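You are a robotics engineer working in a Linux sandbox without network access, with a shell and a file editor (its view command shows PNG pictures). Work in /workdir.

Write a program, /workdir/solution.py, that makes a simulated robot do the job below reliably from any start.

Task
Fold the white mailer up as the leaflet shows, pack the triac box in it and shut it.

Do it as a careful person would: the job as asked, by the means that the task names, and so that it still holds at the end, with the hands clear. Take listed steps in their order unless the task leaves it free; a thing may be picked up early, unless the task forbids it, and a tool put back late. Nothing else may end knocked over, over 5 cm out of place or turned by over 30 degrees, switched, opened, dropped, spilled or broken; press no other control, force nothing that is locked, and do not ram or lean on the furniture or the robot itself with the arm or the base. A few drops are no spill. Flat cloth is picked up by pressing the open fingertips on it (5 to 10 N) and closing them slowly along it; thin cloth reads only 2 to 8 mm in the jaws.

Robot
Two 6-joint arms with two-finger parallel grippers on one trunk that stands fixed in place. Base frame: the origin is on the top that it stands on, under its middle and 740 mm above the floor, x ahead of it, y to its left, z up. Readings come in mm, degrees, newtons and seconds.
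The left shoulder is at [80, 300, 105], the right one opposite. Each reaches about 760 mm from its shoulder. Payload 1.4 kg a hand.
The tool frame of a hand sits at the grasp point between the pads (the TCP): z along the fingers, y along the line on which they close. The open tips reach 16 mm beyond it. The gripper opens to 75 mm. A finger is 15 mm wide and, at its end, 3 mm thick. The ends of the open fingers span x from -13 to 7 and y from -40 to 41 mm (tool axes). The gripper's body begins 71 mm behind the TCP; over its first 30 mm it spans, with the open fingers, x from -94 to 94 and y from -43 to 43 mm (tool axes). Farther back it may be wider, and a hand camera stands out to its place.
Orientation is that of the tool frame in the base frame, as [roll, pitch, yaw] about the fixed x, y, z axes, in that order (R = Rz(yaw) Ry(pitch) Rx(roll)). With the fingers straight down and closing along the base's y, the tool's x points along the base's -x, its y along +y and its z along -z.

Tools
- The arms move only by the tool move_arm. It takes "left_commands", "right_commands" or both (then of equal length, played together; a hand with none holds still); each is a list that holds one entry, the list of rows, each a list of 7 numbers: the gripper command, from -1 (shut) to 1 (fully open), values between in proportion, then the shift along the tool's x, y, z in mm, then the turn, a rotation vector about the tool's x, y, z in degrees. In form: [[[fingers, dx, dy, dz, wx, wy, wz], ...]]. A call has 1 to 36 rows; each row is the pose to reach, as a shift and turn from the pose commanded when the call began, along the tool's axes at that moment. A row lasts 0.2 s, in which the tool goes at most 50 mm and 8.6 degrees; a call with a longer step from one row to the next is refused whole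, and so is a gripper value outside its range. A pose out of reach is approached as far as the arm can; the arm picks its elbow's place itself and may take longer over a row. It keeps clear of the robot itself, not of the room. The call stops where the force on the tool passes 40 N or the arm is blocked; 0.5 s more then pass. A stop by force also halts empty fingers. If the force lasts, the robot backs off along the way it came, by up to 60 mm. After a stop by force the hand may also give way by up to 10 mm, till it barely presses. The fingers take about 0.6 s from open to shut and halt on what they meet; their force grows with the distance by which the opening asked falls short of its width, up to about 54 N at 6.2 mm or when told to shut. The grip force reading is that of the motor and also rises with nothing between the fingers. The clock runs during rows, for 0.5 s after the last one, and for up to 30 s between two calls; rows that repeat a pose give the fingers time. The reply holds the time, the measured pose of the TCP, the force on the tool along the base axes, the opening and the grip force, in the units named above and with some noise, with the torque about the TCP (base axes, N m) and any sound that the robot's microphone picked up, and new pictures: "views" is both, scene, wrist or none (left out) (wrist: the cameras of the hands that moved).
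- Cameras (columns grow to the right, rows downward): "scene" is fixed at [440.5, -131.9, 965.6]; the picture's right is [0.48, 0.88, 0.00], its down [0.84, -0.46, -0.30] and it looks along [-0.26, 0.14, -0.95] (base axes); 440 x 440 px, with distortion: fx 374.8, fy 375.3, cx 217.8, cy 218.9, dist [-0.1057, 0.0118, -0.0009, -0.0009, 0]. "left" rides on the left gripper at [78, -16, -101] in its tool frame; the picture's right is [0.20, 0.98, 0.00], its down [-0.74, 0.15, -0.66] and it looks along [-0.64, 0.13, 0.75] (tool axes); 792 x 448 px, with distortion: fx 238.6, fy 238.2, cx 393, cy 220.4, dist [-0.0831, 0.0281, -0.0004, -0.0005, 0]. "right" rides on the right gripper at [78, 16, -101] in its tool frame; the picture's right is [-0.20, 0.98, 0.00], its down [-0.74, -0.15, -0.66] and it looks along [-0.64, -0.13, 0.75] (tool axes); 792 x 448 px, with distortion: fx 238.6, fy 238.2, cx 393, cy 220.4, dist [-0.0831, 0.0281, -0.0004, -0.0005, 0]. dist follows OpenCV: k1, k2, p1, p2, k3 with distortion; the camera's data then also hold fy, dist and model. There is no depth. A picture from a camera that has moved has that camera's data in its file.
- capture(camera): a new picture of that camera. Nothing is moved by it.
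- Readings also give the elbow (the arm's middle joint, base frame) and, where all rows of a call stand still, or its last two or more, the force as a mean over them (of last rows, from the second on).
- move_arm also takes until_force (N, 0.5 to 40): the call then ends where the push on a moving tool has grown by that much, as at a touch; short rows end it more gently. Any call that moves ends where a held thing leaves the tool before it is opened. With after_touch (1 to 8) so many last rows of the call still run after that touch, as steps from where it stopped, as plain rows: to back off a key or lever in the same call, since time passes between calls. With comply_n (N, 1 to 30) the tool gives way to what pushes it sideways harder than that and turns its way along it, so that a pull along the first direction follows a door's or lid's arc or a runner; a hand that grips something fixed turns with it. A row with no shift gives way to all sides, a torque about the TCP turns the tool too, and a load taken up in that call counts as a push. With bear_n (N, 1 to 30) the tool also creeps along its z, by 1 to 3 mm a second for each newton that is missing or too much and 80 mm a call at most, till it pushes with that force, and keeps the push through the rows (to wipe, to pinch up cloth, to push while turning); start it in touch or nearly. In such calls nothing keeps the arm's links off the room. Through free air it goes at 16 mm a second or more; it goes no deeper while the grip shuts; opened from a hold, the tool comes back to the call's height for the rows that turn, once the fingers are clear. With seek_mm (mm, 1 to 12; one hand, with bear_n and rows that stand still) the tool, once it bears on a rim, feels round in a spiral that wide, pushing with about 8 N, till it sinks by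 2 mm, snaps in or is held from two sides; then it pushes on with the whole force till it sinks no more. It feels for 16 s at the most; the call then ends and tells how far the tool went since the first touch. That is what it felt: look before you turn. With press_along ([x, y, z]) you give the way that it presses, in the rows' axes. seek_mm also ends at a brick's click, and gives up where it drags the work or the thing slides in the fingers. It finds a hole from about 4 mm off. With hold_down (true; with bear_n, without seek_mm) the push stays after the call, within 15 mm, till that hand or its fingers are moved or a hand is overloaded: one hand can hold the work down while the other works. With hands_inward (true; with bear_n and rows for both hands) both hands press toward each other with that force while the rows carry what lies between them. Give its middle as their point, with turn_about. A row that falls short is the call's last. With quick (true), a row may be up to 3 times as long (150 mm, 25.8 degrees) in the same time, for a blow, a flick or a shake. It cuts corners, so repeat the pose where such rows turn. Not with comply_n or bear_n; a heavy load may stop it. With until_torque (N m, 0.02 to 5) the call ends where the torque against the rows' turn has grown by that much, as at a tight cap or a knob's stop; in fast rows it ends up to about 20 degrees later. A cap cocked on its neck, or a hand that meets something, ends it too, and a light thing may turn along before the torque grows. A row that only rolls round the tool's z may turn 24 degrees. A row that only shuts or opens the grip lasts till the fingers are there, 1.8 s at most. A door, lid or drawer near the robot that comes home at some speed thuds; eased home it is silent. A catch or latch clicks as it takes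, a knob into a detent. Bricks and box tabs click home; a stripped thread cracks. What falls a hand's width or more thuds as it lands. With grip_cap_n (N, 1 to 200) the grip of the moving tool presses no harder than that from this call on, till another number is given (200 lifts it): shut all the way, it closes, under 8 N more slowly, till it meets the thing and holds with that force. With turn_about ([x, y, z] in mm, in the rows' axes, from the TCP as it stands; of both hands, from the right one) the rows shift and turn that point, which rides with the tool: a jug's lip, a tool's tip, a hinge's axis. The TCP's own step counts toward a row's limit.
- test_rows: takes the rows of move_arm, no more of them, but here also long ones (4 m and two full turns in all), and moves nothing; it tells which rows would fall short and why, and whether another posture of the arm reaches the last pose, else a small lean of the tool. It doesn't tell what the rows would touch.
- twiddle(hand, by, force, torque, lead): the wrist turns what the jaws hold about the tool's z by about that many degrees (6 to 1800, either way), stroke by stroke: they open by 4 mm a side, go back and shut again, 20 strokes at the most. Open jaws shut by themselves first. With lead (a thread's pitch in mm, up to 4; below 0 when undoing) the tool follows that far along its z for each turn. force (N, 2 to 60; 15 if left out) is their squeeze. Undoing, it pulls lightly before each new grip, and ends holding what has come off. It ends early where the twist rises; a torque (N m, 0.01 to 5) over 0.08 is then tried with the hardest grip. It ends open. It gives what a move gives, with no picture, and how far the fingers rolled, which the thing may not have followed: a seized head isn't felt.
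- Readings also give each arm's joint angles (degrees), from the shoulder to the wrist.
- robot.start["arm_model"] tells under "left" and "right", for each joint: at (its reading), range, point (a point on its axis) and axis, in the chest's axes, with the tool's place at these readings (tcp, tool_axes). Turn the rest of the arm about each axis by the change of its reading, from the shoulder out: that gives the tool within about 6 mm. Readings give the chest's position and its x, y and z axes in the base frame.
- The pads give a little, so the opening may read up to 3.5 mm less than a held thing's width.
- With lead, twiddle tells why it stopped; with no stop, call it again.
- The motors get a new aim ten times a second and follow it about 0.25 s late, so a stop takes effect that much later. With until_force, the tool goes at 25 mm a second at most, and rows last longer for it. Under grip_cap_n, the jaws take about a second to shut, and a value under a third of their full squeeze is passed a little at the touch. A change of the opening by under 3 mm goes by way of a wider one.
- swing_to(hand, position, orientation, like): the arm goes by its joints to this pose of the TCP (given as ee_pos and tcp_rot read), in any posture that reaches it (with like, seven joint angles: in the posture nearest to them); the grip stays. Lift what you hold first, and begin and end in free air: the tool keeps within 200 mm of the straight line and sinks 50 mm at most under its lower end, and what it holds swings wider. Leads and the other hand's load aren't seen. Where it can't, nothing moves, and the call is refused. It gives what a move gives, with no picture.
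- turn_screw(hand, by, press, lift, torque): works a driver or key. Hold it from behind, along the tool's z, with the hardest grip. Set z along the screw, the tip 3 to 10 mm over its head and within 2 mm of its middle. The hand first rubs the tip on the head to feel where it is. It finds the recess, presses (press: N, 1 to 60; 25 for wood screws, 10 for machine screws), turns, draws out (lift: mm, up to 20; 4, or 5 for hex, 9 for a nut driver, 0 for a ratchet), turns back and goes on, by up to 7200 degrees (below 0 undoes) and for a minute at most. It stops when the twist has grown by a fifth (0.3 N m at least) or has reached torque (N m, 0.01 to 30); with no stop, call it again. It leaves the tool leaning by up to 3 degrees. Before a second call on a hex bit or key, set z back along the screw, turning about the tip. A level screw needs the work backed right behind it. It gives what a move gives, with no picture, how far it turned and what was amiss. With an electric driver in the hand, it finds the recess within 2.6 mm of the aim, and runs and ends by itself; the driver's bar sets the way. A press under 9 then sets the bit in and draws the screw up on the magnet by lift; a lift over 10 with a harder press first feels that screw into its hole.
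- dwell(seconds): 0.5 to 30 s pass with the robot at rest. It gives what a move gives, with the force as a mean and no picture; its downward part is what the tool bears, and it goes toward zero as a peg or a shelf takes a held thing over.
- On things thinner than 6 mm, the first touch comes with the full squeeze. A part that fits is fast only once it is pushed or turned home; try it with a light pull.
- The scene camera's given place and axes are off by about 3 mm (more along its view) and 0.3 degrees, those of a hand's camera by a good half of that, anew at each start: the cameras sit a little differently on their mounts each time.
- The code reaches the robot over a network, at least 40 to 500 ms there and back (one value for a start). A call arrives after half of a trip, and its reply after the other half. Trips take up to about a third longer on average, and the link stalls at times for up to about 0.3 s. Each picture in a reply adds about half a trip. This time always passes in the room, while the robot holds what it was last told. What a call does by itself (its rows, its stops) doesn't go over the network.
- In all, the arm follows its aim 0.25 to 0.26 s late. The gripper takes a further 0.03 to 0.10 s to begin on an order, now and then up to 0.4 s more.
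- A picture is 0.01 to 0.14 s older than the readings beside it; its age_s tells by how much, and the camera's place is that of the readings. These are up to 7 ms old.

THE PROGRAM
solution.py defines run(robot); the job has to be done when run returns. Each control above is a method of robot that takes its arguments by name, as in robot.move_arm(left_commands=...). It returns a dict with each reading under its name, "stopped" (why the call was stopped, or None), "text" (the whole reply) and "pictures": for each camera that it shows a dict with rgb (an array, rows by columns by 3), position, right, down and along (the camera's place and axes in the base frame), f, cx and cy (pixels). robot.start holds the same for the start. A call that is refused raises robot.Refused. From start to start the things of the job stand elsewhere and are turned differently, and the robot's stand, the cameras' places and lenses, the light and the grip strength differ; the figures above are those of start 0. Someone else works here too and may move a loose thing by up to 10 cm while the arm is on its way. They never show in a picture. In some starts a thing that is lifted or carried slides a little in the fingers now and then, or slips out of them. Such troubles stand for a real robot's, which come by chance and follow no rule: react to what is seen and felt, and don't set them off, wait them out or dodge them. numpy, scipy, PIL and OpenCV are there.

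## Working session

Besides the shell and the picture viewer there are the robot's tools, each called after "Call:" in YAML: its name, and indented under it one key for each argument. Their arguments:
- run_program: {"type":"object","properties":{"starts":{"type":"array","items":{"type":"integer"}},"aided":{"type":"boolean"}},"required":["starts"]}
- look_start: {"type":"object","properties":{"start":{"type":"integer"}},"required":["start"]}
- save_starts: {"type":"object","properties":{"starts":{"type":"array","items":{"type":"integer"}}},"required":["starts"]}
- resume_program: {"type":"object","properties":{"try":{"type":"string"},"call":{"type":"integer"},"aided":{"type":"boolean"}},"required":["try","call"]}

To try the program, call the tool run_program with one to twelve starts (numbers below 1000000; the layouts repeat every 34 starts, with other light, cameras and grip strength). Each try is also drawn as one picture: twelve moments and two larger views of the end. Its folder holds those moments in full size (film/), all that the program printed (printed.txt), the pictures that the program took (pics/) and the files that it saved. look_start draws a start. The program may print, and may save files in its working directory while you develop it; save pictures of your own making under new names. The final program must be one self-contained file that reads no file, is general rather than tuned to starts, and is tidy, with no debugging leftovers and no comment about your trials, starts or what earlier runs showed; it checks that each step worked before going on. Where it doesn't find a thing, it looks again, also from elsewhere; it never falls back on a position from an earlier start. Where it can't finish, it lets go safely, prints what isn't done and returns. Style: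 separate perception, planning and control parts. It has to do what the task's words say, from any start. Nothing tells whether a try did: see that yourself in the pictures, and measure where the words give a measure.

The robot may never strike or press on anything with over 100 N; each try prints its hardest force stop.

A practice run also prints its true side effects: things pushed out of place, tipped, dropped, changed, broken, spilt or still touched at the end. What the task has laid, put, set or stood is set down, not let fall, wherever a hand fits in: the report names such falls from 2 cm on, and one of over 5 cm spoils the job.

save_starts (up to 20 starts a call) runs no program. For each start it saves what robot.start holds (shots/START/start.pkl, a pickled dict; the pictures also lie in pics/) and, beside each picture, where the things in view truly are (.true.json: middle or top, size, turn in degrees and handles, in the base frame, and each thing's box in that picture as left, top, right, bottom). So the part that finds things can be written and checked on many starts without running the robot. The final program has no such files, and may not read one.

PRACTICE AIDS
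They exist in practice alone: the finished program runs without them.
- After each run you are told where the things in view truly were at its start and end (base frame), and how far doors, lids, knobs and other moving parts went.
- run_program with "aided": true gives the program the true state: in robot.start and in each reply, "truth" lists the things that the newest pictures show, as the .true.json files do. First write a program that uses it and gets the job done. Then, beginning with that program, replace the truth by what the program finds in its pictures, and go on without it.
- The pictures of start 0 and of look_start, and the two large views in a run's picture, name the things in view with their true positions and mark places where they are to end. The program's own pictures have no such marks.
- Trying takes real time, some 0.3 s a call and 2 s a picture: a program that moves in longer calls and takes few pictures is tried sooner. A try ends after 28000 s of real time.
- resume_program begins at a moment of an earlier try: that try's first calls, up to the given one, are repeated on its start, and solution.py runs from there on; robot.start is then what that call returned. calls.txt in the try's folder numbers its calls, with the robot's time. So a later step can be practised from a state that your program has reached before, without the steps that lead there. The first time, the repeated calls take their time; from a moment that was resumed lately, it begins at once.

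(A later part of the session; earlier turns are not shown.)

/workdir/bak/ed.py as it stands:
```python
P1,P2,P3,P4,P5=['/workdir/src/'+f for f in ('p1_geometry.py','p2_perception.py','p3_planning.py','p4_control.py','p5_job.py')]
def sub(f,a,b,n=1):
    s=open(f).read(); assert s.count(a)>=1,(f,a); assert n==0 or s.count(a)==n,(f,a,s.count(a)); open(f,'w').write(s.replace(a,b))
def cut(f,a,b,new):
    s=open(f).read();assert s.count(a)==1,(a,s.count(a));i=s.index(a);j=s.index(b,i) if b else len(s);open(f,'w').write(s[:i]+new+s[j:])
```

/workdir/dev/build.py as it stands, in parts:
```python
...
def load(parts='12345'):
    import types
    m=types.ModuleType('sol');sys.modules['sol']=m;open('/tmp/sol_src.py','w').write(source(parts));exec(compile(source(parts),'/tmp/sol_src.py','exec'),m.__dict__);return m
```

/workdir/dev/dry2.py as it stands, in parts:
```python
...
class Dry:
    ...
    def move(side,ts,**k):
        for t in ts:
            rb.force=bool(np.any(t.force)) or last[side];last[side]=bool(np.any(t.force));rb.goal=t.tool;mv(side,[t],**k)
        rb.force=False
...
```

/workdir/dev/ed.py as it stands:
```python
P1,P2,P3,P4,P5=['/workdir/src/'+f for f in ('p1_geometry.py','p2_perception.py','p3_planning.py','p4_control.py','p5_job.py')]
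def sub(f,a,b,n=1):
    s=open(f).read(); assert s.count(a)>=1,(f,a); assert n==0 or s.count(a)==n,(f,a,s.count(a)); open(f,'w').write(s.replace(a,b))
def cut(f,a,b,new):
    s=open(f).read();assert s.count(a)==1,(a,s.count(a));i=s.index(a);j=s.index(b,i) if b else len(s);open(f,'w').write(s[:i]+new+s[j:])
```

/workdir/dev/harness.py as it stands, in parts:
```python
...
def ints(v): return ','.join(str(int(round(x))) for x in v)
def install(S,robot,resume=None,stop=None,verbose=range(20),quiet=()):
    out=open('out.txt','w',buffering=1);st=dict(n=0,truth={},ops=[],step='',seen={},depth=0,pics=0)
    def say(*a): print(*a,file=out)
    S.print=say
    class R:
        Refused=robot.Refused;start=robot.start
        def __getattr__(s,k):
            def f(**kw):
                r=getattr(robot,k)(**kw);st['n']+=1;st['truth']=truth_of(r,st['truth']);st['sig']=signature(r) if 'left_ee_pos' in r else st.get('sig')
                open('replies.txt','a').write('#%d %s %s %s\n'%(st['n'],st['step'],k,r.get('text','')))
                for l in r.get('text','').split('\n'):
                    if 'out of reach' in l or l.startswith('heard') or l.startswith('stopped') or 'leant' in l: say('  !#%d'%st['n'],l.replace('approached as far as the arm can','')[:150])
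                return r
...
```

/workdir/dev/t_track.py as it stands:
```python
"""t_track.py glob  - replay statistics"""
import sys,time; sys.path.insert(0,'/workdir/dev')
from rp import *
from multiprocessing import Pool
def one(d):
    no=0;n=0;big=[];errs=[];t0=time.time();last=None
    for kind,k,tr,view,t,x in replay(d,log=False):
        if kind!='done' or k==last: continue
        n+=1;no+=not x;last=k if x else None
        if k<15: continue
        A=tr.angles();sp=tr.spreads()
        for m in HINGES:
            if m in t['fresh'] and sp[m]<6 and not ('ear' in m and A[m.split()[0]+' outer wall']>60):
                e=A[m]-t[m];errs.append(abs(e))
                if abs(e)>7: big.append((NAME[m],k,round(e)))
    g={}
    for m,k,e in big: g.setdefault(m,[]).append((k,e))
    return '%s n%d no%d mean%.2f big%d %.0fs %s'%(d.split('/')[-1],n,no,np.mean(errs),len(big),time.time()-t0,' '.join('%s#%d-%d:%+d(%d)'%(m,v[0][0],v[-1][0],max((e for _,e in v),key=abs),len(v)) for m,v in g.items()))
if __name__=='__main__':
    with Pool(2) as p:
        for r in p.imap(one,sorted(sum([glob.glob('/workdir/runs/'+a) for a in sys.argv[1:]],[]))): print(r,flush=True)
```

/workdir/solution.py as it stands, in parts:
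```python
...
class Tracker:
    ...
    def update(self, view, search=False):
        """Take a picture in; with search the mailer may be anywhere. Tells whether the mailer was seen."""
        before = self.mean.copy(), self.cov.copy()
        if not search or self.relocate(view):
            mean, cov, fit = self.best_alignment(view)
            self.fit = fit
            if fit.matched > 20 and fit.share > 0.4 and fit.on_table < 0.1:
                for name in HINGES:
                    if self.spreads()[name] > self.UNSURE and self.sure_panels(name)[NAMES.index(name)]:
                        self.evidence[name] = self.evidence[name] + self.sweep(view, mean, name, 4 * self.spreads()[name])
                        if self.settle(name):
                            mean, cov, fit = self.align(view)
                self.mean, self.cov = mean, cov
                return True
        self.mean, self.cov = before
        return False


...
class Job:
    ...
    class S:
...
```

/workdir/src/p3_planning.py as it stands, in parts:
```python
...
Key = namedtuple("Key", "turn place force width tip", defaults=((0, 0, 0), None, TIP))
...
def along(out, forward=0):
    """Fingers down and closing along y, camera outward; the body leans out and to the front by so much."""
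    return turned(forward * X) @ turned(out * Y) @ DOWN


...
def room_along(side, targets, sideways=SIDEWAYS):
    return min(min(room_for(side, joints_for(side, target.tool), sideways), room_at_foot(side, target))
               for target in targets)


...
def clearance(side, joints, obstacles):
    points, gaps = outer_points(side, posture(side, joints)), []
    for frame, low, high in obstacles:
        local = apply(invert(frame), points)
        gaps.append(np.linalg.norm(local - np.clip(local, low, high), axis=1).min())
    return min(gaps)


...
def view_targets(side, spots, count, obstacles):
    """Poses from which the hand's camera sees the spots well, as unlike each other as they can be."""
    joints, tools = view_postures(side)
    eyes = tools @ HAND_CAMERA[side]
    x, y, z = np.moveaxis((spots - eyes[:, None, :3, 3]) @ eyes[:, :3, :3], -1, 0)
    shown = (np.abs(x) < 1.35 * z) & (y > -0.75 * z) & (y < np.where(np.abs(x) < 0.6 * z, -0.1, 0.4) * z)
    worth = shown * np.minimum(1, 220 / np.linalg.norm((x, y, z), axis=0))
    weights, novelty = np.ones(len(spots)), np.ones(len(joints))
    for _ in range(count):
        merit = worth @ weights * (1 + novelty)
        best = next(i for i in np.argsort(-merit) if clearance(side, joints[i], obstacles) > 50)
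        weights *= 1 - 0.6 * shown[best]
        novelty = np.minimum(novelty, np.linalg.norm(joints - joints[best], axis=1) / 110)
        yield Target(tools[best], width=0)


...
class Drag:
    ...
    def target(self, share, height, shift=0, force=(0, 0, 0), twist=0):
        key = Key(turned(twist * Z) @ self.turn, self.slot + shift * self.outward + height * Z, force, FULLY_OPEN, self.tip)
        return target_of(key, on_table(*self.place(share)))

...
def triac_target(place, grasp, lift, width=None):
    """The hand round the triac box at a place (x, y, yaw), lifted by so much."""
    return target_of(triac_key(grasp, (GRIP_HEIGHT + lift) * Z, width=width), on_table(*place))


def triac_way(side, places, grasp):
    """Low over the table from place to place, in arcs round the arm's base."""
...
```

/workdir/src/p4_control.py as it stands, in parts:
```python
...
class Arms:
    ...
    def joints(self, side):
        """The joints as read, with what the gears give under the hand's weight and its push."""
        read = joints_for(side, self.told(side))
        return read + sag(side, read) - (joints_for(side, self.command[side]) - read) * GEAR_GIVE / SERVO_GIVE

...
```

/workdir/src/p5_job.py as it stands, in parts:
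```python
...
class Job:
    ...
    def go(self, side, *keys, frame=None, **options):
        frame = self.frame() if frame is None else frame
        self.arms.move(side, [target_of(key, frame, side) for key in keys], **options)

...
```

View /workdir/v/o.png

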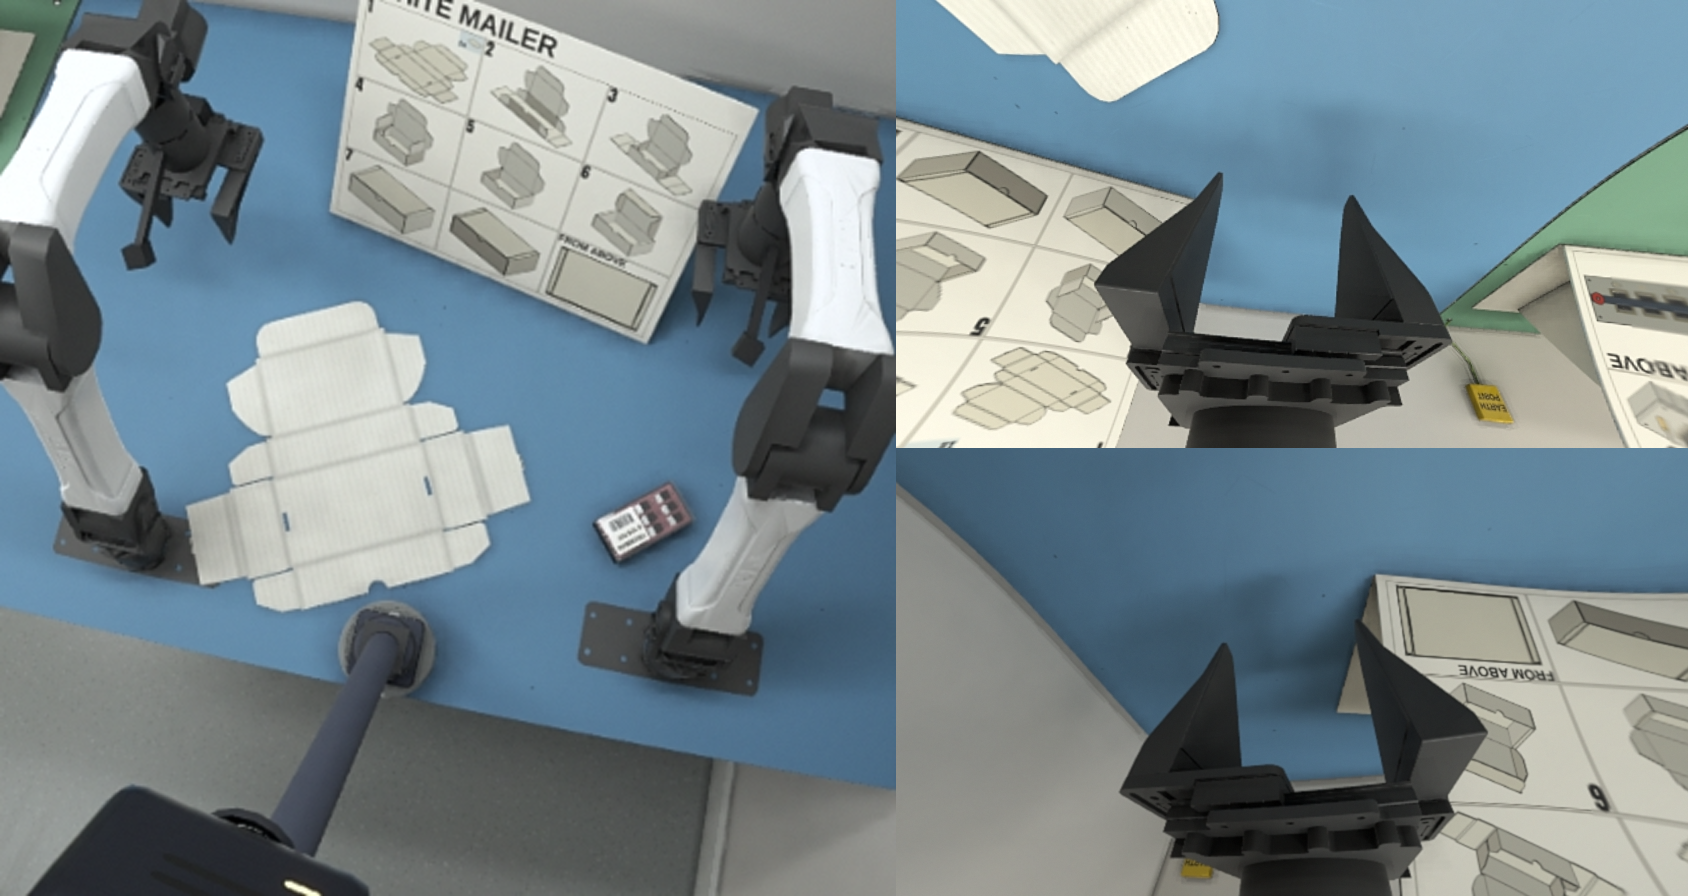

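```bash
cd /workdir && ls runs | sed 's/_start/./' | tr '\n' ' ' | cut -c1-1500; echo; ls runs/010_* | head -20; for r in 003 004 005 006 007 009 010 011 012 013 014; do for d in runs/${r}_*; do echo "== $d $(wc -l < $d/calls.txt)"; head -c 300 $d/printed.txt | head -3; done; done 2>/dev/null | cut -c1-160 | head -70; sed -n 198,250p src/p1_geometry.py
```

```text
003.31 004.31 005.0 006.0 007.0 008.0 008.33 009.33 010.33 011.33 012.33 013.33 014.33 015.33 016.33 017.33 018.33 019.33 020.33 021.33 022.33 023.33 024.33 025.33 026.33 027.33 028.33 029.33 030.33 031.33 032.33 033.33 034.33 035.33 036.33 037.33 038.33 039.33 040.33 041.33 042.33 043.33 043.4 043.6 044.4 044.6 045.4 046.4 046.6 047.6 048.12 048.17 048.37 048.4 048.6 048.9 050.13 050.22 050.27 050.33 050.37 050.4 050.6 050.9 051.34 051.35 051.36 051.42 051.44 051.46 051.49 051.54 051.55 051.59 051.60 051.62 052.45 053.45 054.34 054.35 054.45 054.46 054.49 054.52 054.54 054.55 054.57 054.59 054.60 054.62 055.34 055.45 055.60 055.62 055.73 055.75 055.82 055.84 055.85 055.87 055.92 055.97 056.64 056.66 056.68 056.69 056.70 056.71 056.72 056.74 056.76 056.77 056.78 056.79 

calls.txt
film.png
out.txt
printed.txt
solution.py
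== runs/003_start31 7
/workdir/runs/003_start31 ['.link', 'solution.py', 'printed.txt', 'pics'] True 3.13.15 (main, Aug  5 2026, 12:25:43) [GCC 15.3.0]
['Refused', 'start']
refused it found no way there; nothing moved
== runs/004_start31 14
left [ 43.9  22.6  63.   49.2 111.    8. ]
[452.6, -9.4, 229.0]
left [ 34.5  25.   69.2  38.6 105.    2. ]
== runs/005_start0 33
left [60.4 33.2 65.1 81.8 90.  -9.6]
[248.1, -23.7, 111.0]
left [nan nan nan nan nan nan]
== runs/006_start0 28
left [ 59.5  -4.1 107.   42.6  84.   -8.6]
[230.4, -10.2, 148.8]
right [  37.5   19.5   81.6   67.1   87.4 -102.2]
== runs/007_start0 42
[ 47.5 -19.7 138.2  47.8  83.8 -23.8]
swing      t3.3 r tip[-48.3   0.2  30.4] cmd-[-1.7 -0.2 -0.4] F[ 1.6 -1.   0.8] w0 M [207, -106, 2] y72.0 t0 | 

== runs/009_start33 32
== runs/010_start33 3
Traceback (most recent call last):
== runs/011_start33 31
== runs/012_start33 50
== runs/013_start33 41
== runs/014_start33 16
    return np.r_[apply(arm.tool, HAND_POINTS[side]), wrist.reshape(-1, 3)]


# ---- The mailer -----------------------------------------------------------------------
# Its frame lies under the middle of its floor, with x along the length and y toward the lid.

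CARD = 3.0
HALF_LENGTH, HALF_WIDTH, WALL_HEIGHT = 88.1, 51.5, 51.0
EAR_HINGE, WING_HINGE, LID_HINGE, FLAP_HINGE = 85.0, 76.7, 99.6, 199.0
SLOT = 81.75
LOCKED_SIDE = (89.5, 82, 98)  # outer wall, wall top and inner wall with the tab in its slot
TRIAC_SIZE = (100.0, 52.0, 28.0)

Panel = namedtuple("Panel", "parent hinge axis outline")


def panel(parent, hinge, axis, outline):
    return Panel(parent, np.array([*hinge, CARD / 2]), np.asarray(axis, float), np.array(outline, float))


def both_halves(points):
    return points + [(-x, y) for x, y in reversed(points)]


EAR = np.array([(85, 54.5), (129.5, 54.5), (132.5, 57.5), (132.5, 81.5), (108, 96.6), (85, 97.2)])
MIDDLE_PANELS = {
    "floor": panel(None, (0, 0), X, both_halves([(HALF_LENGTH, -HALF_WIDTH), (HALF_LENGTH, HALF_WIDTH)])),
    "front": panel("floor", (0, -HALF_WIDTH), -X,
                   both_halves([(3.4, -89.5), (8.9, -93.5), (11, -100), (85, -100), (85, -HALF_WIDTH)])),
    "back": panel("floor", (0, HALF_WIDTH), X, both_halves([(85, HALF_WIDTH), (85, LID_HINGE)])),
    "lid": panel("back", (0, LID_HINGE), X, both_halves([(WING_HINGE, LID_HINGE), (WING_HINGE, FLAP_HINGE)])),
    "flap": panel("lid", (0, FLAP_HINGE), X,
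                  both_halves([(72.5, FLAP_HINGE), (72.5, 223), (70, 232), (64, 239), (55, 241.5)])),
}
SIDE_PANELS = {
    "front ear": panel("front", (EAR_HINGE, 0), -Y, EAR * (1, -1)),
    "back ear": panel("back", (EAR_HINGE, 0), -Y, EAR),
    "outer wall": panel("floor", (HALF_LENGTH, 0), -Y,
                        [(HALF_LENGTH, -52.8), (136.2, -52.8), (136.2, 52.8), (HALF_LENGTH, 52.8)]),
    "wall top": panel("outer wall", (136.2, 0), -Y, [(136.2, -48), (143.2, -48), (143.2, 48), (136.2, 48)]),
    "inner wall": panel("wall top", (143.2, 0), -Y, [(143.2, -48), (189.5, -45.5), (189.5, 45.5), (143.2, 48)]),
    "wing": panel("lid", (WING_HINGE, 0), -Y,
                  [(WING_HINGE, 102.5), (82, 103), (90, 106.7), (97.5, 112.6), (104.3, 120.5), (110.3, 130.3),
                   (116.3, 144), (116.3, 178.5), (WING_HINGE, 193.3)]),
}
RIGHT_HALF = {**MIDDLE_PANELS, **SIDE_PANELS}


def own(side, name):
    """The full name of a panel on this side."""
    return f"{HAND[side]} {name}" if name in SIDE_PANELS else name
```

```bash
cd /workdir && for r in 005 006 007 009 011 012 013 014 015 016; do d=$(ls -d runs/${r}_*); echo "=== $d"; sed -n '/^def run/,$p' $d/solution.py | head -c 900; echo; done 2>/dev/null | cut -c1-200 | head -120
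```

```text
=== runs/005_start0
def run(robot):
    log=[]
    def go(h,T):
        print(h,ik(h,T))
        try: r=swing(robot,h,T); print(r[h+'_ee_pos'])
        except robot.Refused as e: print('refused',e)
    def camlook(h,c,target,down):
        z=unit(np.array(target,float)-c); y=np.array(down,float); y=unit(y-z*(y@z)); 
        return pose(np.c_[np.cross(y,z),y,z],c)@inv(CAM[h])
    def shot(h):
        r0=robot.dwell(seconds=0.5); r=robot.capture(camera=h); log.append((r0,r))
    robot.move_arm(left_commands=[[[-1,0,0,0,0,0,0]]*3],right_commands=[[[-1,0,0,0,0,0,0]]*3])
    # blank from above
    for p,yaw in (([250,-20,110],-70),([220,-110,130],-50),([120,-60,130],-90)):
        go('left',pose(rotv([0,0,yaw])@R_of([-1,0,0],[-0.0,0,-1]),p)); shot('left')
    go('left',pose(R_of([0,1,0],[0,-0.75,-1]),[330,70,110])); 
    for roll in (0,45,90,-45,-90):
        R=R_of([0,-1,0],[0,0.2,-1])@rotv([0,0,roll])
        
=== runs/006_start0
def run(robot):
    log=[]
    def go(h,T):
        print(h,ik(h,T))
        try: r=swing(robot,h,T); print(r[h+'_ee_pos']); return True
        except robot.Refused as e: print('refused',e)
    def shot(h):
        r0=robot.dwell(seconds=0.5); r=robot.capture(camera=h); log.append((r0,r))
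    robot.move_arm(left_commands=[[[-1,0,0,0,0,0,0]]*3],right_commands=[[[-1,0,0,0,0,0,0]]*3])
    go('left',pose(rotv([0,0,20])@R_of([0,1,0],[0,-0.7,-1]),[230,-10,150])); 
    for g in (-1,1):
      robot.move_arm(right_commands=[[[g,0,0,0,0,0,0]]*3])
      for roll in (-90,-45,0,45,90):
        R=R_of([-1,0,0],[0,0.0,-1])@rotv([0,0,roll])
        R=rotv([0,0,50])@rotv([0,-12,0])@R
        w=np.array([380,-45,130.])
        if go('right',pose(R,w+44*R[:,0])): shot('left')
    pickle.dump(log,open('log.pkl','wb'))

=== runs/007_start0
def run(robot):
    b=Bot(robot);M=true_frame(robot.start);b.F=M
    def P(R,p): return M@tip_pose(R,p)
    b.move(left=(None,-1),right=(None,-1),hold=2)
    # stiffness: right hand presses the floor of the blank
    R=hand_R(0,15)
    print(ik('right',P(R,[-50,0,30])))
    b.swing('right',P(R,[-50,0,30]));b.note('swing',['right']);print(b.r['text'][:0])
    b.move(right=P(R,[-50,0,30]),hold=3,views='wrist');b.note('hold',['right'])
    for z in (20,12,9,6,3,0,-3,-6,-9,-12):
        b.move(right=P(R,[-50,0,z]),hold=2);b.note('z%d'%z,['right'])
    robot.dwell(seconds=3);b.move(right=P(R,[-50,0,z]),hold=2);b.note('later',['right'])
    R=hand_R(180,40)
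    print(ik('left',P(R,[205,0,30])))
    b.swing('left',P(R,[205,0,30]));b.note('swing')
    for z in (15,9,6,3,0,-3,-6):
        b.move(left=P(R,[205,20,z]),hold=2);b.note('z%d'%z,['left'])
    b.shot('left')
    for x in (195,190,185,180
=== runs/009_start33
def run(robot):
    b=Bot(robot,off=OFF[33]);M=true_frame(robot.start);M[:3,:3]=rotv([0,0,88.6]);b.F=M
    def P(R,p): return M@tip_pose(R,p)
    b.move(left=(None,-1),right=(None,-1),hold=2)
    R=hand_R(0,30)
    b.swing('right',P(R,[-60,15,30]));b.move(right=P(R,[-60,15,-2]),hold=2);b.note('hold',['right'])
    R=rotv([30,0,0])@hand_R(180,25)
    b.swing('left',P(R,[50,-115,30]))
    b.move(left=P(R,[50,-110,-6]),hold=2,views='both');b.note('down',['left'])
    def arc(a,r): return P(R,[50,-51.5-r*np.cos(np.radians(a)),1.5+r*np.sin(np.radians(a))])
    b.move(left=arc(-10,46),hold=2);b.note('in',['left'])
    for a in (0,10,20,30): b.move(left=arc(a,42),hold=1);b.note('a%d'%a,['left'])
    b.move(left=[arc(20,60),arc(0,60)],hold=1);b.note('free',['left']);b.shot('left')
    b.move(left=[arc(-10,60),arc(-10,44),arc(0,42)],hold=1)
    for a in (15,30,45,60,75,90): b.move(left=arc(a,36),
=== runs/011_start33
def run(robot):
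    b=Bot(robot,off=OFF[33]);M=true_frame(robot.start);M[:3,:3]=rotv([0,0,88.6]);b.F=M
    def P(R,p): return M@tip_pose(R,p)
    def PF(h,R,p,F): return loaded(h,P(R,p),M[:3,:3]@F)
    b.move(left=(None,-1),right=(None,1),hold=2)
    R=hand_R(0,35)
    b.swing('right',P(R,[-35,-3,30]));b.move(right=[P(R,[-35,-3,9]),PF('right',R,[-35,-3,7],[0,0,-20])],hold=2,step=8);b.note('hold',['right'])
    R=rotv([35,0,0])@hand_R(180,45)
    b.swing('left',P(R,[45,-115,30]))
    b.move(left=P(R,[45,-110,-12]),hold=2,views='wrist');b.note('down',['left'])
    def arc(a,r,ft=0,fr=0):
        c,s=np.cos(np.radians(a)),np.sin(np.radians(a))
        Ra=rotv([35-max(0,a)*0.3,0,0])@hand_R(180,45)
        return PF('left',Ra,[45,-51.5-r*c,1.5+r*s],[0,ft*s+fr*c,ft*c-fr*s])
    b.move(left=arc(-18,42),hold=2);b.note('in',['left'])
    for a in (-10,0,10,20,30): b.move(left=arc(a,38,3),hold=1);
=== runs/012_start33
def run(robot):
    b=Bot(robot,off=OFF[33]);M=true_frame(robot.start);M[:3,:3]=rotv([0,0,88.6]);b.F=M
    def P(R,p): return M@tip_pose(R,p)
    def PF(h,R,p,F): return loaded(h,P(R,p),M[:3,:3]@F)
    b.move(left=(None,-1),right=(None,1),hold=2)
    Rh=hand_R(0,35)
    def hold(y): b.move(right=[P(Rh,[-35,y,9])]+[PF('right',Rh,[-35,y,7],[0,0,-20])],hold=2,step=12)
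    def unhold(y): b.move(right=[P(Rh,[-35,y,9]),P(Rh,[-35,y,25])])
    b.swing('right',P(Rh,[-35,-3,30]));hold(-3)
    R=rotv([35,0,0])@hand_R(180,45)
    b.swing('left',P(R,[45,-115,30]))
    b.move(left=P(R,[45,-110,-12]),hold=2,views='wrist')
    def arc(a,r,ft=0,fr=0):
        c,s=np.cos(np.radians(a)),np.sin(np.radians(a))
        Ra=rotv([35-np.clip(a,0,90)*0.3,0,0])@hand_R(180,45)
        return PF('left',Ra,[45,-51.5-r*c,1.5+r*s],[0,ft*s+fr*c,ft*c-fr*s])
    b.move(left=arc(-18,42),hold=2)
    b.move(left=[arc(a,38,4)
=== runs/013_start33
def run(robot):
    b=Bot(robot,off=OFF[33]);M=true_frame(robot.start);M[:3,:3]=rotv([0,0,88.6]);b.F=M
    def P(R,p): return M@tip_pose(R,p)
    def PF(h,R,p,F): return loaded(h,P(R,p),M[:3,:3]@F)
    b.move(left=(None,1),right=(None,-1),hold=2)
    Rh=hand_R(180,20)
    def hold(x,y,f=20): b.move(left=[P(Rh,[x,y,9])]+[PF('left',Rh,[x,y,6],[0,0,-f])],hold=2,step=12)
```

```bash
cd /workdir && sed -n '/^def run/,$p' runs/007_start0/solution.py | tail -n +14 | cut -c1-200; cut -c1-150 runs/007_start0/printed.txt | tail -n 26; sed -n 1,60p src/p1_geometry.py | grep -n "TIP" ; sed -n '/^def hand_parts/,/^def /p' src/p1_geometry.py
```

```text
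    print(ik('left',P(R,[205,0,30])))
    b.swing('left',P(R,[205,0,30]));b.note('swing')
    for z in (15,9,6,3,0,-3,-6):
        b.move(left=P(R,[205,20,z]),hold=2);b.note('z%d'%z,['left'])
    b.shot('left')
    for x in (195,190,185,180,175,170,165):
        b.move(left=P(R,[x,20,-4]),hold=1);b.note('x%d'%x)
    b.shot('left')
    for z in (0,4,8,12,16,20,25,30):
        b.move(left=P(R,[x,20,z]),hold=1);b.note('z%d'%z)
    b.shot('left');b.shot('right')
    b.save()
z-12       t17.3 r tip[-48.5   0.7   1. ] cmd-[ -1.5  -0.7 -13. ] F[-2.8  0.3 17.5] w0 M [207, -106, 2] y72.0 t0 | 
later      t22.2 r tip[-48.3   0.7   1. ] cmd-[ -1.7  -0.7 -13. ] F[-2.6  1.3 17. ] w0 M [207, -106, 2] y72.0 t0 | 
[ 29.1   1.3 125.3  44.2  50.9 -75.6]
swing      t23.6 l tip[205.3  -1.5  29.3] cmd-[-0.3  1.5  0.7] F[ 0.1 -1.   0.3] w0 r tip[-48.3   0.7   1. ] cmd-[ -1.7  -0.7 -13. ] F[-2.4  0.3 17.5]
z15        t25.0 l tip[205.2  19.6  14.3] cmd-[-0.2  0.4  0.7] F[ 0.5 -1.1 -0.8] w0 M [207, -106, 2] y72.0 t0 | 
z9         t26.3 l tip[205.   18.8  10.7] cmd-[-0.   1.2 -1.7] F[-0.2 -0.5  0.3] w0 M [207, -106, 2] y72.0 t0 | 
z6         t27.5 l tip[205.   19.3   8.7] cmd-[ 0.   0.7 -2.7] F[ 1.7 -0.5  1.8] w0 M [207, -106, 2] y72.0 t0 | 
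z3         t28.8 l tip[204.7  19.4   8.5] cmd-[ 0.3  0.6 -5.5] F[2.1 0.9 4.9] w0 M [207, -106, 2] y72.0 t0 | 
z0         t30.0 l tip[205.1  19.1   8. ] cmd-[-0.1  0.9 -8. ] F[1.9 1.7 7.4] w0 M [207, -106, 2] y72.0 t0 | 
z-3        t31.3 l tip[205.1  19.1   7.8] cmd-[ -0.1   0.9 -10.8] F[3.2 1.5 9.8] w0 M [207, -106, 2] y72.0 t0 | 
z-6        t32.5 l tip[204.8  19.2   7.7] cmd-[  0.2   0.8 -13.7] F[ 2.4  1.  11.3] w0 M [207, -106, 2] y72.0 t0 | 
x195       t33.8 l tip[203.   19.3   7.9] cmd-[ -8.    0.7 -11.9] F[ 8.9  1.7 14.2] w0 r tip[-48.3   0.6   1. ] cmd-[ -1.7  -0.6 -13. ] F[-2.6  1.7 16
x190       t34.8 l tip[202.1  18.8   8. ] cmd-[-12.1   1.2 -12. ] F[ 9.7  2.8 16.2] w0 r tip[-48.2   0.7   1. ] cmd-[ -1.8  -0.7 -13. ] F[-2.7  1.5 17
x185       t35.9 l tip[201.8  18.8   7.8] cmd-[-16.8   1.2 -11.8] F[11.4  3.  17.2] w0 r tip[-48.2   0.7   1. ] cmd-[ -1.8  -0.7 -13. ] F[-2.9  1.9 17
x180       t36.9 l tip[201.2  18.8   8. ] cmd-[-21.2   1.2 -12. ] F[11.4  3.1 18.1] w0 r tip[-48.2   0.6   1. ] cmd-[ -1.8  -0.6 -13. ] F[-2.8  1.9 16
x175       t38.0 l tip[200.2  18.7   7.8] cmd-[-25.2   1.3 -11.8] F[13.1  2.7 18.2] w0 r tip[-48.2   0.6   1. ] cmd-[ -1.8  -0.6 -13. ] F[-2.9  0.6 17
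x170       t39.0 l tip[199.7  18.4   7.5] cmd-[-29.7   1.6 -11.5] F[15.1  3.8 20.6] w0 r tip[-48.2   0.6   1. ] cmd-[ -1.8  -0.6 -13. ] F[-2.8  0.9 16
x165       t40.0 l tip[198.9  18.3   7.9] cmd-[-33.9   1.7 -11.9] F[15.2  4.7 21.3] w0 r tip[-48.2   0.6   1. ] cmd-[ -1.8  -0.6 -13. ] F[-3.   1.9 16
z0         t41.5 l tip[198.9  18.3   8.1] cmd-[-33.9   1.7  -8.1] F[14.3  2.2 18.6] w0 r tip[-48.2   0.6   1. ] cmd-[ -1.8  -0.6 -13. ] F[-3.2  1.8 16
z4         t42.5 l tip[199.   18.2   8.3] cmd-[-34.    1.8  -4.3] F[12.1  1.7 12.4] w0 r tip[-48.2   0.6   1. ] cmd-[ -1.8  -0.6 -13. ] F[-3.2  0.4 17
z8         t43.5 l tip[176.7  22.4  10.9] cmd-[-11.7  -2.4  -2.9] F[3.4 1.  3.9] w0 r tip[-48.2   0.6   1. ] cmd-[ -1.8  -0.6 -13. ] F[-4.2  1.6 17. ]
z12        t44.6 l tip[176.7  22.4  11.3] cmd-[-11.7  -2.4   0.7] F[3.5 1.5 2.9] w0 r tip[-48.2   0.6   1. ] cmd-[ -1.8  -0.6 -13. ] F[-2.9  1.3 17.6]
z16        t45.7 l tip[176.   22.5  12.2] cmd-[-11.   -2.5   3.8] F[2.8 0.3 1.6] w0 r tip[-48.2   0.6   1. ] cmd-[ -1.8  -0.6 -13. ] F[-3.2  1.2 17. ]
z20        t46.7 l tip[170.1  20.4  18. ] cmd-[-5.1 -0.4  2. ] F[0.5 0.2 0.4] w0 r tip[-48.2   0.6   1. ] cmd-[ -1.8  -0.6 -13. ] F[-2.9  1.7 16.7] w0
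z25        t47.8 l tip[167.4  20.1  22.1] cmd-[-2.4 -0.1  2.9] F[ 0.6 -1.5  0.2] w0 r tip[-48.2   0.6   1. ] cmd-[ -1.8  -0.6 -13. ] F[-3.   2.3 17.3]
z30        t48.8 l tip[167.2  19.9  26.5] cmd-[-2.2  0.1  3.5] F[0.  0.2 0. ] w0 r tip[-48.2   0.5   1. ] cmd-[ -1.8  -0.5 -13. ] F[-3.7  0.9 17.1] w0
def hand_parts(side, width):
    """Convex parts of the fingers and the gripper's body, then of the camera, in the tool's axes."""
    fingers = [np.concatenate([block((back, 6.5), (sign * width / 2, sign * (width / 2 + thick)), (z,))
                               for z, back, thick in pair])
               for sign in SIDES for pair in zip(FINGER_SECTIONS, FINGER_SECTIONS[1:])]
    body = [block((-94, 10), (-43, 43), (-51, -80)), cylinder((-44, 0, -80), (-44, 0, -195), 35)]
    camera = [cylinder((74, 16 * side, -97), (98, 21 * side, -125), 22),
              cylinder((-15, 0, -125), (90, 16 * side, -122), 8)]
    return fingers + body, camera


def hand_points(side):
```

```bash
cd /workdir && cat dev/build.py && python - <<'E'
import sys; sys.path.insert(0,'dev')
from ed import *
sub(P2,"            self.fit = fit\n","")
sub('dev/harness.py',"def install(S,robot","""def keep_fit(S):
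    T=S.Tracker
    if not hasattr(T,'plain_alignment'):
        T.plain_alignment=T.best_alignment
        def f(self,view):
            r=T.plain_alignment(self,view);self.fit=r[2];return r
        T.best_alignment=f
def install(S,robot""")
sub('dev/harness.py',"    S.print=say\n","    S.print=say;keep_fit(S)\n")
E
grep -n "build.load\|\.fit" dev/rp.py dev/t_track.py | cut -c1-140; ./mk final; python -m pyflakes solution.py 2>/dev/null; awk 'length>125' solution.py | cut -c1-140; head -40 solution.py
```

```text
import sys,glob
def source(parts='12345'):
    return ''.join(open(f).read() for f in sorted(glob.glob('/workdir/src/p*.py')) if f.split('/')[-1][1] in parts)
def load(parts='12345'):
    import types
    m=types.ModuleType('sol');sys.modules['sol']=m;open('/tmp/sol_src.py','w').write(source(parts));exec(compile(source(parts),'/tmp/sol_src.py','exec'),m.__dict__);return m
dev/rp.py:3:import build; S=build.load(); from sol import *
dev/rp.py:34:            tr.fit=(0,0,0,[]);r=tr.update(view,search=op[1]);fit=tr.fit
        room = room_along(self.side, [self.target(0, 1, 12), *(self.target(share, 1) for share in (self.share / 2, self.share))])
        self.arms.move(side, [triac_target(spot, grasp, top)._replace(force=-5 * Z) for spot in (place, goal)], step=8, hold=1)
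            self.arms.move(side, triac_way(side, places, grasp) + [triac_target(places[-1], grasp, -1)], hold=1, carrying=True)
        self.go(side, Key(along(50), (160, 40, 100)), Key(along(58), (150, 104, 108)), Key(along(58), (98, 104, 108)), step=25)
"""Fold the white mailer up, pack the triac box in it and shut it.

The parts are geometry, perception, planning, control and the job itself.
Lengths are in mm, angles in degrees and forces in N.
"""
import re
from collections import namedtuple
from contextlib import suppress
from functools import lru_cache

import cv2
import numpy as np
from scipy.ndimage import gaussian_filter1d, maximum_filter1d
from scipy.sparse.csgraph import dijkstra
from scipy.spatial.transform import Rotation

# ======================================================================================
# Geometry: poses, the robot's shape and the mailer's pattern
# ======================================================================================

LEFT, RIGHT = -1, 1
SIDES = (LEFT, RIGHT)
HAND = {LEFT: "left", RIGHT: "right"}
X, Y, Z = np.eye(3)


def unit(vector):
    return np.asarray(vector, float) / np.linalg.norm(vector)


def cos_sin(angle):
    return np.cos(np.radians(angle)), np.sin(np.radians(angle))


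def wrapped(angle):
    return (angle + 180) % 360 - 180


def turned(vector):
    """The rotation matrix of a rotation vector."""
```

```bash
cd /workdir && python - <<'E'
import sys; sys.path.insert(0,'dev')
from ed import *
sub('dev/rp.py',"import build; S=build.load(); from sol import *","import build; S=build.load(); from sol import *; import harness; harness.keep_fit(S)")
sub(P3,'''        best = next(i for i in np.argsort(-merit) if clearance(side, joints[i], obstacles) > 50)
''','''        best = next((i for i in np.argsort(-merit) if clearance(side, joints[i], obstacles) > 50), None)
        if best is None:
            return
''')
sub(P3,'''        room = room_along(self.side, [self.target(0, 1, 12), *(self.target(share, 1) for share in (self.share / 2, self.share))])
''','''        room = room_along(self.side, [self.target(0, 1, 12), self.target(self.share / 2, 1), self.target(self.share, 1)])
''')
sub(P5,'''        self.arms.move(side, [triac_target(spot, grasp, top)._replace(force=-5 * Z) for spot in (place, goal)], step=8, hold=1)
''','''        pressing = [triac_target(spot, grasp, top)._replace(force=-5 * Z) for spot in (place, goal)]
        self.arms.move(side, pressing, step=8, hold=1)
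''')
sub(P5,'''            self.arms.move(side, triac_way(side, places, grasp) + [triac_target(places[-1], grasp, -1)], hold=1, carrying=True)
''','''            way = triac_way(side, places, grasp) + [triac_target(places[-1], grasp, -1)]
            self.arms.move(side, way, hold=1, carrying=True)
''')
sub(P5,'''        self.go(side, Key(along(50), (160, 40, 100)), Key(along(58), (150, 104, 108)), Key(along(58), (98, 104, 108)), step=25)
''','''        self.go(side, Key(along(50), (160, 40, 100)), *(Key(along(58), (x, 104, 108)) for x in (150, 98)), step=25)
''')
E
export OMP_NUM_THREADS=1; (python dev/dry2.py "[12]" "range(0,3)" ; python dev/dry2.py "[8]" "range(13,14)" )& python dev/dry2.py "[20]" "[0,1,2,9,13]"; wait; ./mk final; cp -r src bak/src_057
```

```text
12 calls 98 rows 617 cpu 0 1 park_triac l.J4 4
20 calls 700 rows 5880 cpu 45 1 park_triac l.J4 4; 2 drag r.J4 4; 9 grip_triac l.cam 82; 9 put_triac_ l.cam 83
8 calls 652 rows 5714 cpu 43 
```

Call:
run_program:
  starts: [114,115,117,120,122,123,124,125,127,129,135,128]

```text
start 114: the program ran to its end; ended at 981 s after 424 calls; force stops 0; side effects: none; picture: runs/057_start114/film.png
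truly, at the start (base frame, mm): white mailer middle [182.0, -173.0, 2.0], turned 98.0 degrees; triac box middle [217.0, 145.0, 14.0], turned 67.0 degrees; white mailer inside top [178.0, -173.0, 3.0], turned 98.0 degrees; white mailer left front ear middle [270.0, -268.0, 2.0], turned to -0.0 degrees (shut 90.0, open 0.0); white mailer front wall middle [256.0, -162.0, 2.0], turned to 0.0 degrees (shut 90.0, open 0.0); white mailer left wall top middle [201.0, -311.0, 2.0], turned to -0.0 degrees (shut 90.0, open 0.0); white mailer left inner wall middle [205.0, -337.0, 2.0], turned to 0.0 degrees (shut 90.0, open 0.0); white mailer left outer wall middle [197.0, -284.0, 2.0], turned to -0.0 degrees (shut 90.0, open 0.0); white mailer left back ear middle [123.0, -289.0, 2.0], turned to 0.0 degrees (shut 90.0, open 0.0); white mailer back wall middle [107.0, -183.0, 2.0], turned to -0.0 degrees (shut 90.0, open 0.0); white mailer lid middle [34.0, -193.0, 2.0], turned to -0.0 degrees (shut 90.0, open 0.0); white mailer right lid wing middle [19.0, -100.0, 2.0], turned to 0.0 degrees (shut 90.0, open 0.0)
truly, at the end (base frame, mm): white mailer middle [248.0, 34.0, 2.0], turned -87.0 degrees; triac box middle [239.0, 33.0, 17.0], turned 92.0 degrees; white mailer inside top [252.0, 34.0, 3.0], turned -87.0 degrees; white mailer left wall top middle [243.0, 119.0, 50.0], turned to 81.2 degrees (shut 90.0, open 0.0); white mailer left outer wall middle [243.0, 122.0, 26.0], turned to 89.5 degrees (shut 90.0, open 0.0); white mailer left inner wall middle [243.0, 115.0, 27.0], turned to 97.9 degrees (shut 90.0, open 0.0); white mailer left lid wing middle [244.0, 107.0, 31.0], turned to 101.0 degrees (shut 90.0, open 0.0); white mailer right wall top middle [252.0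, -51.0, 50.0], turned to 82.4 degrees (shut 90.0, open 0.0); white mailer right back ear middle [281.0, -50.0, 24.0], turned to 89.4 degrees (shut 90.0, open 0.0); white mailer right outer wall middle [253.0, -55.0, 26.0], turned to 89.4 degrees (shut 90.0, open 0.0); white mailer right inner wall middle [252.0, -47.0, 27.0], turned to 96.6 degrees (shut 90.0, open 0.0); white mailer right lid wing middle [252.0, -40.0, 30.0], turned to 100.7 degrees (shut 90.0, open 0.0); white mailer back wall middle [299.0, 37.0, 26.0], turned to 91.6 degrees (shut 90.0, open 0.0); white mailer lid middle [248.0, 34.0, 47.0], turned to 91.0 degrees (shut 90.0, open 0.0); white mailer tuck flap middle [199.0, 31.0, 25.0], turned to 88.5 degrees (shut 90.0, open 0.0); white mailer front wall middle [196.0, 31.0, 25.0], turned to 88.8 degrees (shut 90.0, open 0.0)
truly, parts that move: white mailer left front ear turns from 90 (shut) to 0 (open) degrees: -0 at the start, -49.5 to 154.1 on the way, 89.5 at the end; white mailer front wall turns from 90 (shut) to 0 (open) degrees: 0 at the start, 0 to 153.2 on the way, 88.8 at the end; white mailer left wall top turns from 90 (shut) to 0 (open) degrees: -0 at the start, -0 to 98.8 on the way, 81.2 at the end; white mailer left inner wall turns from 90 (shut) to 0 (open) degrees: 0 at the start, 0 to 112.3 on the way, 97.9 at the end; white mailer left outer wall turns from 90 (shut) to 0 (open) degrees: -0 at the start, -0.1 to 90.6 on the way, 89.5 at the end; white mailer left back ear turns from 90 (shut) to 0 (open) degrees: 0 at the start, -24.4 to 148 on the way, 89.4 at the end; white mailer back wall turns from 90 (shut) to 0 (open) degrees: -0 at the start, -0 to 146.5 on the way, 91.6 at the end; white mailer lid turns from 90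 (shut) to 0 (open) degrees: -0 at the start, -15 to 91.1 on the way, 91 at the end
The mailer is folded, packed and shut.

start 115: the program ran to its end; ended at 1047 s after 421 calls; force stops 0; side effects: none; picture: runs/057_start115/film.png
truly, at the start (base frame, mm): white mailer middle [211.0, -150.0, 2.0], turned 70.0 degrees; triac box middle [227.0, 112.0, 14.0], turned 137.0 degrees; white mailer left front ear middle [243.0, -276.0, 2.0], turned to -0.0 degrees (shut 90.0, open 0.0); white mailer front wall middle [282.0, -176.0, 2.0], turned to 0.0 degrees (shut 90.0, open 0.0); white mailer left outer wall middle [172.0, -255.0, 2.0], turned to -0.0 degrees (shut 90.0, open 0.0); white mailer right front ear middle [318.0, -75.0, 2.0], turned to -0.0 degrees (shut 90.0, open 0.0); white mailer left wall top middle [162.0, -281.0, 2.0], turned to -0.0 degrees (shut 90.0, open 0.0); white mailer left inner wall middle [153.0, -306.0, 2.0], turned to 0.0 degrees (shut 90.0, open 0.0); white mailer right outer wall middle [250.0, -44.0, 2.0], turned to -0.0 degrees (shut 90.0, open 0.0); white mailer left back ear middle [104.0, -224.0, 2.0], turned to 0.0 degrees (shut 90.0, open 0.0); white mailer right wall top middle [260.0, -19.0, 2.0], turned to 0.0 degrees (shut 90.0, open 0.0); white mailer back wall middle [140.0, -123.0, 2.0], turned to -0.0 degrees (shut 90.0, open 0.0); white mailer right inner wall middle [269.0, 6.0, 2.0], turned to 0.0 degrees (shut 90.0, open 0.0); white mailer right back ear middle [179.0, -24.0, 2.0], turned to 0.0 degrees (shut 90.0, open 0.0); white mailer lid middle [71.0, -97.0, 2.0], turned to -0.0 degrees (shut 90.0, open 0.0); white mailer right lid wing middle [103.0, -9.0, 2.0], turned to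 0.0 degrees (shut 90.0, open 0.0)
truly, at the end (base frame, mm): white mailer middle [264.0, 40.0, 2.0], turned -87.0 degrees; triac box middle [255.0, 44.0, 17.0], turned 92.0 degrees; white mailer inside top [268.0, 40.0, 3.0], turned -87.0 degrees; white mailer left wall top middle [260.0, 125.0, 50.0], turned to 81.6 degrees (shut 90.0, open 0.0); white mailer left outer wall middle [260.0, 129.0, 26.0], turned to 89.5 degrees (shut 90.0, open 0.0); white mailer left inner wall middle [260.0, 122.0, 27.0], turned to 97.4 degrees (shut 90.0, open 0.0); white mailer left lid wing middle [260.0, 114.0, 30.0], turned to 101.3 degrees (shut 90.0, open 0.0); white mailer right wall top middle [269.0, -45.0, 50.0], turned to 79.9 degrees (shut 90.0, open 0.0); white mailer right back ear middle [298.0, -43.0, 24.0], turned to 89.5 degrees (shut 90.0, open 0.0); white mailer right outer wall middle [269.0, -48.0, 26.0], turned to 89.5 degrees (shut 90.0, open 0.0); white mailer right inner wall middle [269.0, -41.0, 28.0], turned to 99.1 degrees (shut 90.0, open 0.0); white mailer back wall middle [315.0, 43.0, 26.0], turned to 91.6 degrees (shut 90.0, open 0.0); white mailer lid middle [265.0, 40.0, 47.0], turned to 91.0 degrees (shut 90.0, open 0.0); white mailer right lid wing middle [268.0, -33.0, 30.0], turned to 101.0 degrees (shut 90.0, open 0.0); white mailer tuck flap middle [215.0, 37.0, 24.0], turned to 88.5 degrees (shut 90.0, open 0.0); white mailer front wall middle [212.0, 38.0, 25.0], turned to 88.8 degrees (shut 90.0, open 0.0)
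truly, parts that move: white mailer left front ear turns from 90 (shut) to 0 (open) degrees: -0 at the start, -28.1 to 154.6 on the way, 89.4 at the end; white mailer front wall turns from 90 (shut) to 0 (open) degrees: 0 at the start, 0 to 146.7 on the way, 88.8 at the end; white mailer left outer wall turns from 90 (shut) to 0 (open) degrees: -0 at the start, -0.2 to 90.6 on the way, 89.5 at the end; white mailer right front ear turns from 90 (shut) to 0 (open) degrees: -0 at the start, -28.1 to 151.6 on the way, 89.4 at the end; white mailer left wall top turns from 90 (shut) to 0 (open) degrees: -0 at the start, -0 to 98.5 on the way, 81.6 at the end; white mailer left inner wall turns from 90 (shut) to 0 (open) degrees: 0 at the start, 0 to 109.1 on the way, 97.4 at the end; white mailer right outer wall turns from 90 (shut) to 0 (open) degrees: -0 at the start, -0 to 90.5 on the way, 89.5 at the end; white mailer left back ear turns from 90 (shut) to 0 (open) degrees: 0 at the start, -18.9 to 149.4 on the way, 89.4 at the end
The mailer is folded, packed and shut.

start 117: the program ran to its end; ended at 1081 s after 441 calls; force stops 0; side effects: none; picture: runs/057_start117/film.png
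truly, at the start (base frame, mm): white mailer middle [137.0, -108.0, 2.0], turned 95.0 degrees; white mailer inside top [133.0, -108.0, 3.0], turned 95.0 degrees; white mailer left front ear middle [220.0, -208.0, 2.0], turned to -0.0 degrees (shut 90.0, open 0.0); white mailer left inner wall middle [152.0, -274.0, 2.0], turned to 0.0 degrees (shut 90.0, open 0.0); white mailer left wall top middle [149.0, -247.0, 2.0], turned to -0.0 degrees (shut 90.0, open 0.0); white mailer left outer wall middle [147.0, -220.0, 2.0], turned to -0.0 degrees (shut 90.0, open 0.0); white mailer front wall middle [212.0, -101.0, 2.0], turned to 0.0 degrees (shut 90.0, open 0.0); white mailer left back ear middle [73.0, -221.0, 2.0], turned to 0.0 degrees (shut 90.0, open 0.0); white mailer right front ear middle [202.0, 5.0, 2.0], turned to -0.0 degrees (shut 90.0, open 0.0); white mailer back wall middle [62.0, -114.0, 2.0], turned to -0.0 degrees (shut 90.0, open 0.0); white mailer right outer wall middle [128.0, 4.0, 2.0], turned to -0.0 degrees (shut 90.0, open 0.0); white mailer left lid wing middle [-5.0, -214.0, 2.0], turned to 0.0 degrees (shut 90.0, open 0.0)
truly, at the end (base frame, mm): white mailer middle [260.0, 37.0, 2.0], turned -88.0 degrees; triac box middle [250.0, 43.0, 17.0], turned -87.0 degrees; white mailer inside top [264.0, 37.0, 3.0], turned -88.0 degrees; white mailer left wall top middle [256.0, 122.0, 50.0], turned to 80.3 degrees (shut 90.0, open 0.0); white mailer left outer wall middle [256.0, 125.0, 26.0], turned to 89.5 degrees (shut 90.0, open 0.0); white mailer left lid wing middle [256.0, 110.0, 30.0], turned to 101.0 degrees (shut 90.0, open 0.0); white mailer right wall top middle [263.0, -48.0, 50.0], turned to 80.5 degrees (shut 90.0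, open 0.0); white mailer right back ear middle [292.0, -47.0, 24.0], turned to 89.4 degrees (shut 90.0, open 0.0); white mailer right outer wall middle [264.0, -52.0, 26.0], turned to 89.5 degrees (shut 90.0, open 0.0); white mailer right inner wall middle [263.0, -45.0, 27.0], turned to 98.5 degrees (shut 90.0, open 0.0); white mailer right lid wing middle [263.0, -37.0, 30.0], turned to 101.0 degrees (shut 90.0, open 0.0); white mailer back wall middle [310.0, 39.0, 26.0], turned to 91.6 degrees (shut 90.0, open 0.0); white mailer lid middle [260.0, 37.0, 47.0], turned to 91.0 degrees (shut 90.0, open 0.0); white mailer tuck flap middle [211.0, 34.0, 25.0], turned to 88.5 degrees (shut 90.0, open 0.0); white mailer front wall middle [208.0, 35.0, 25.0], turned to 88.8 degrees (shut 90.0, open 0.0)
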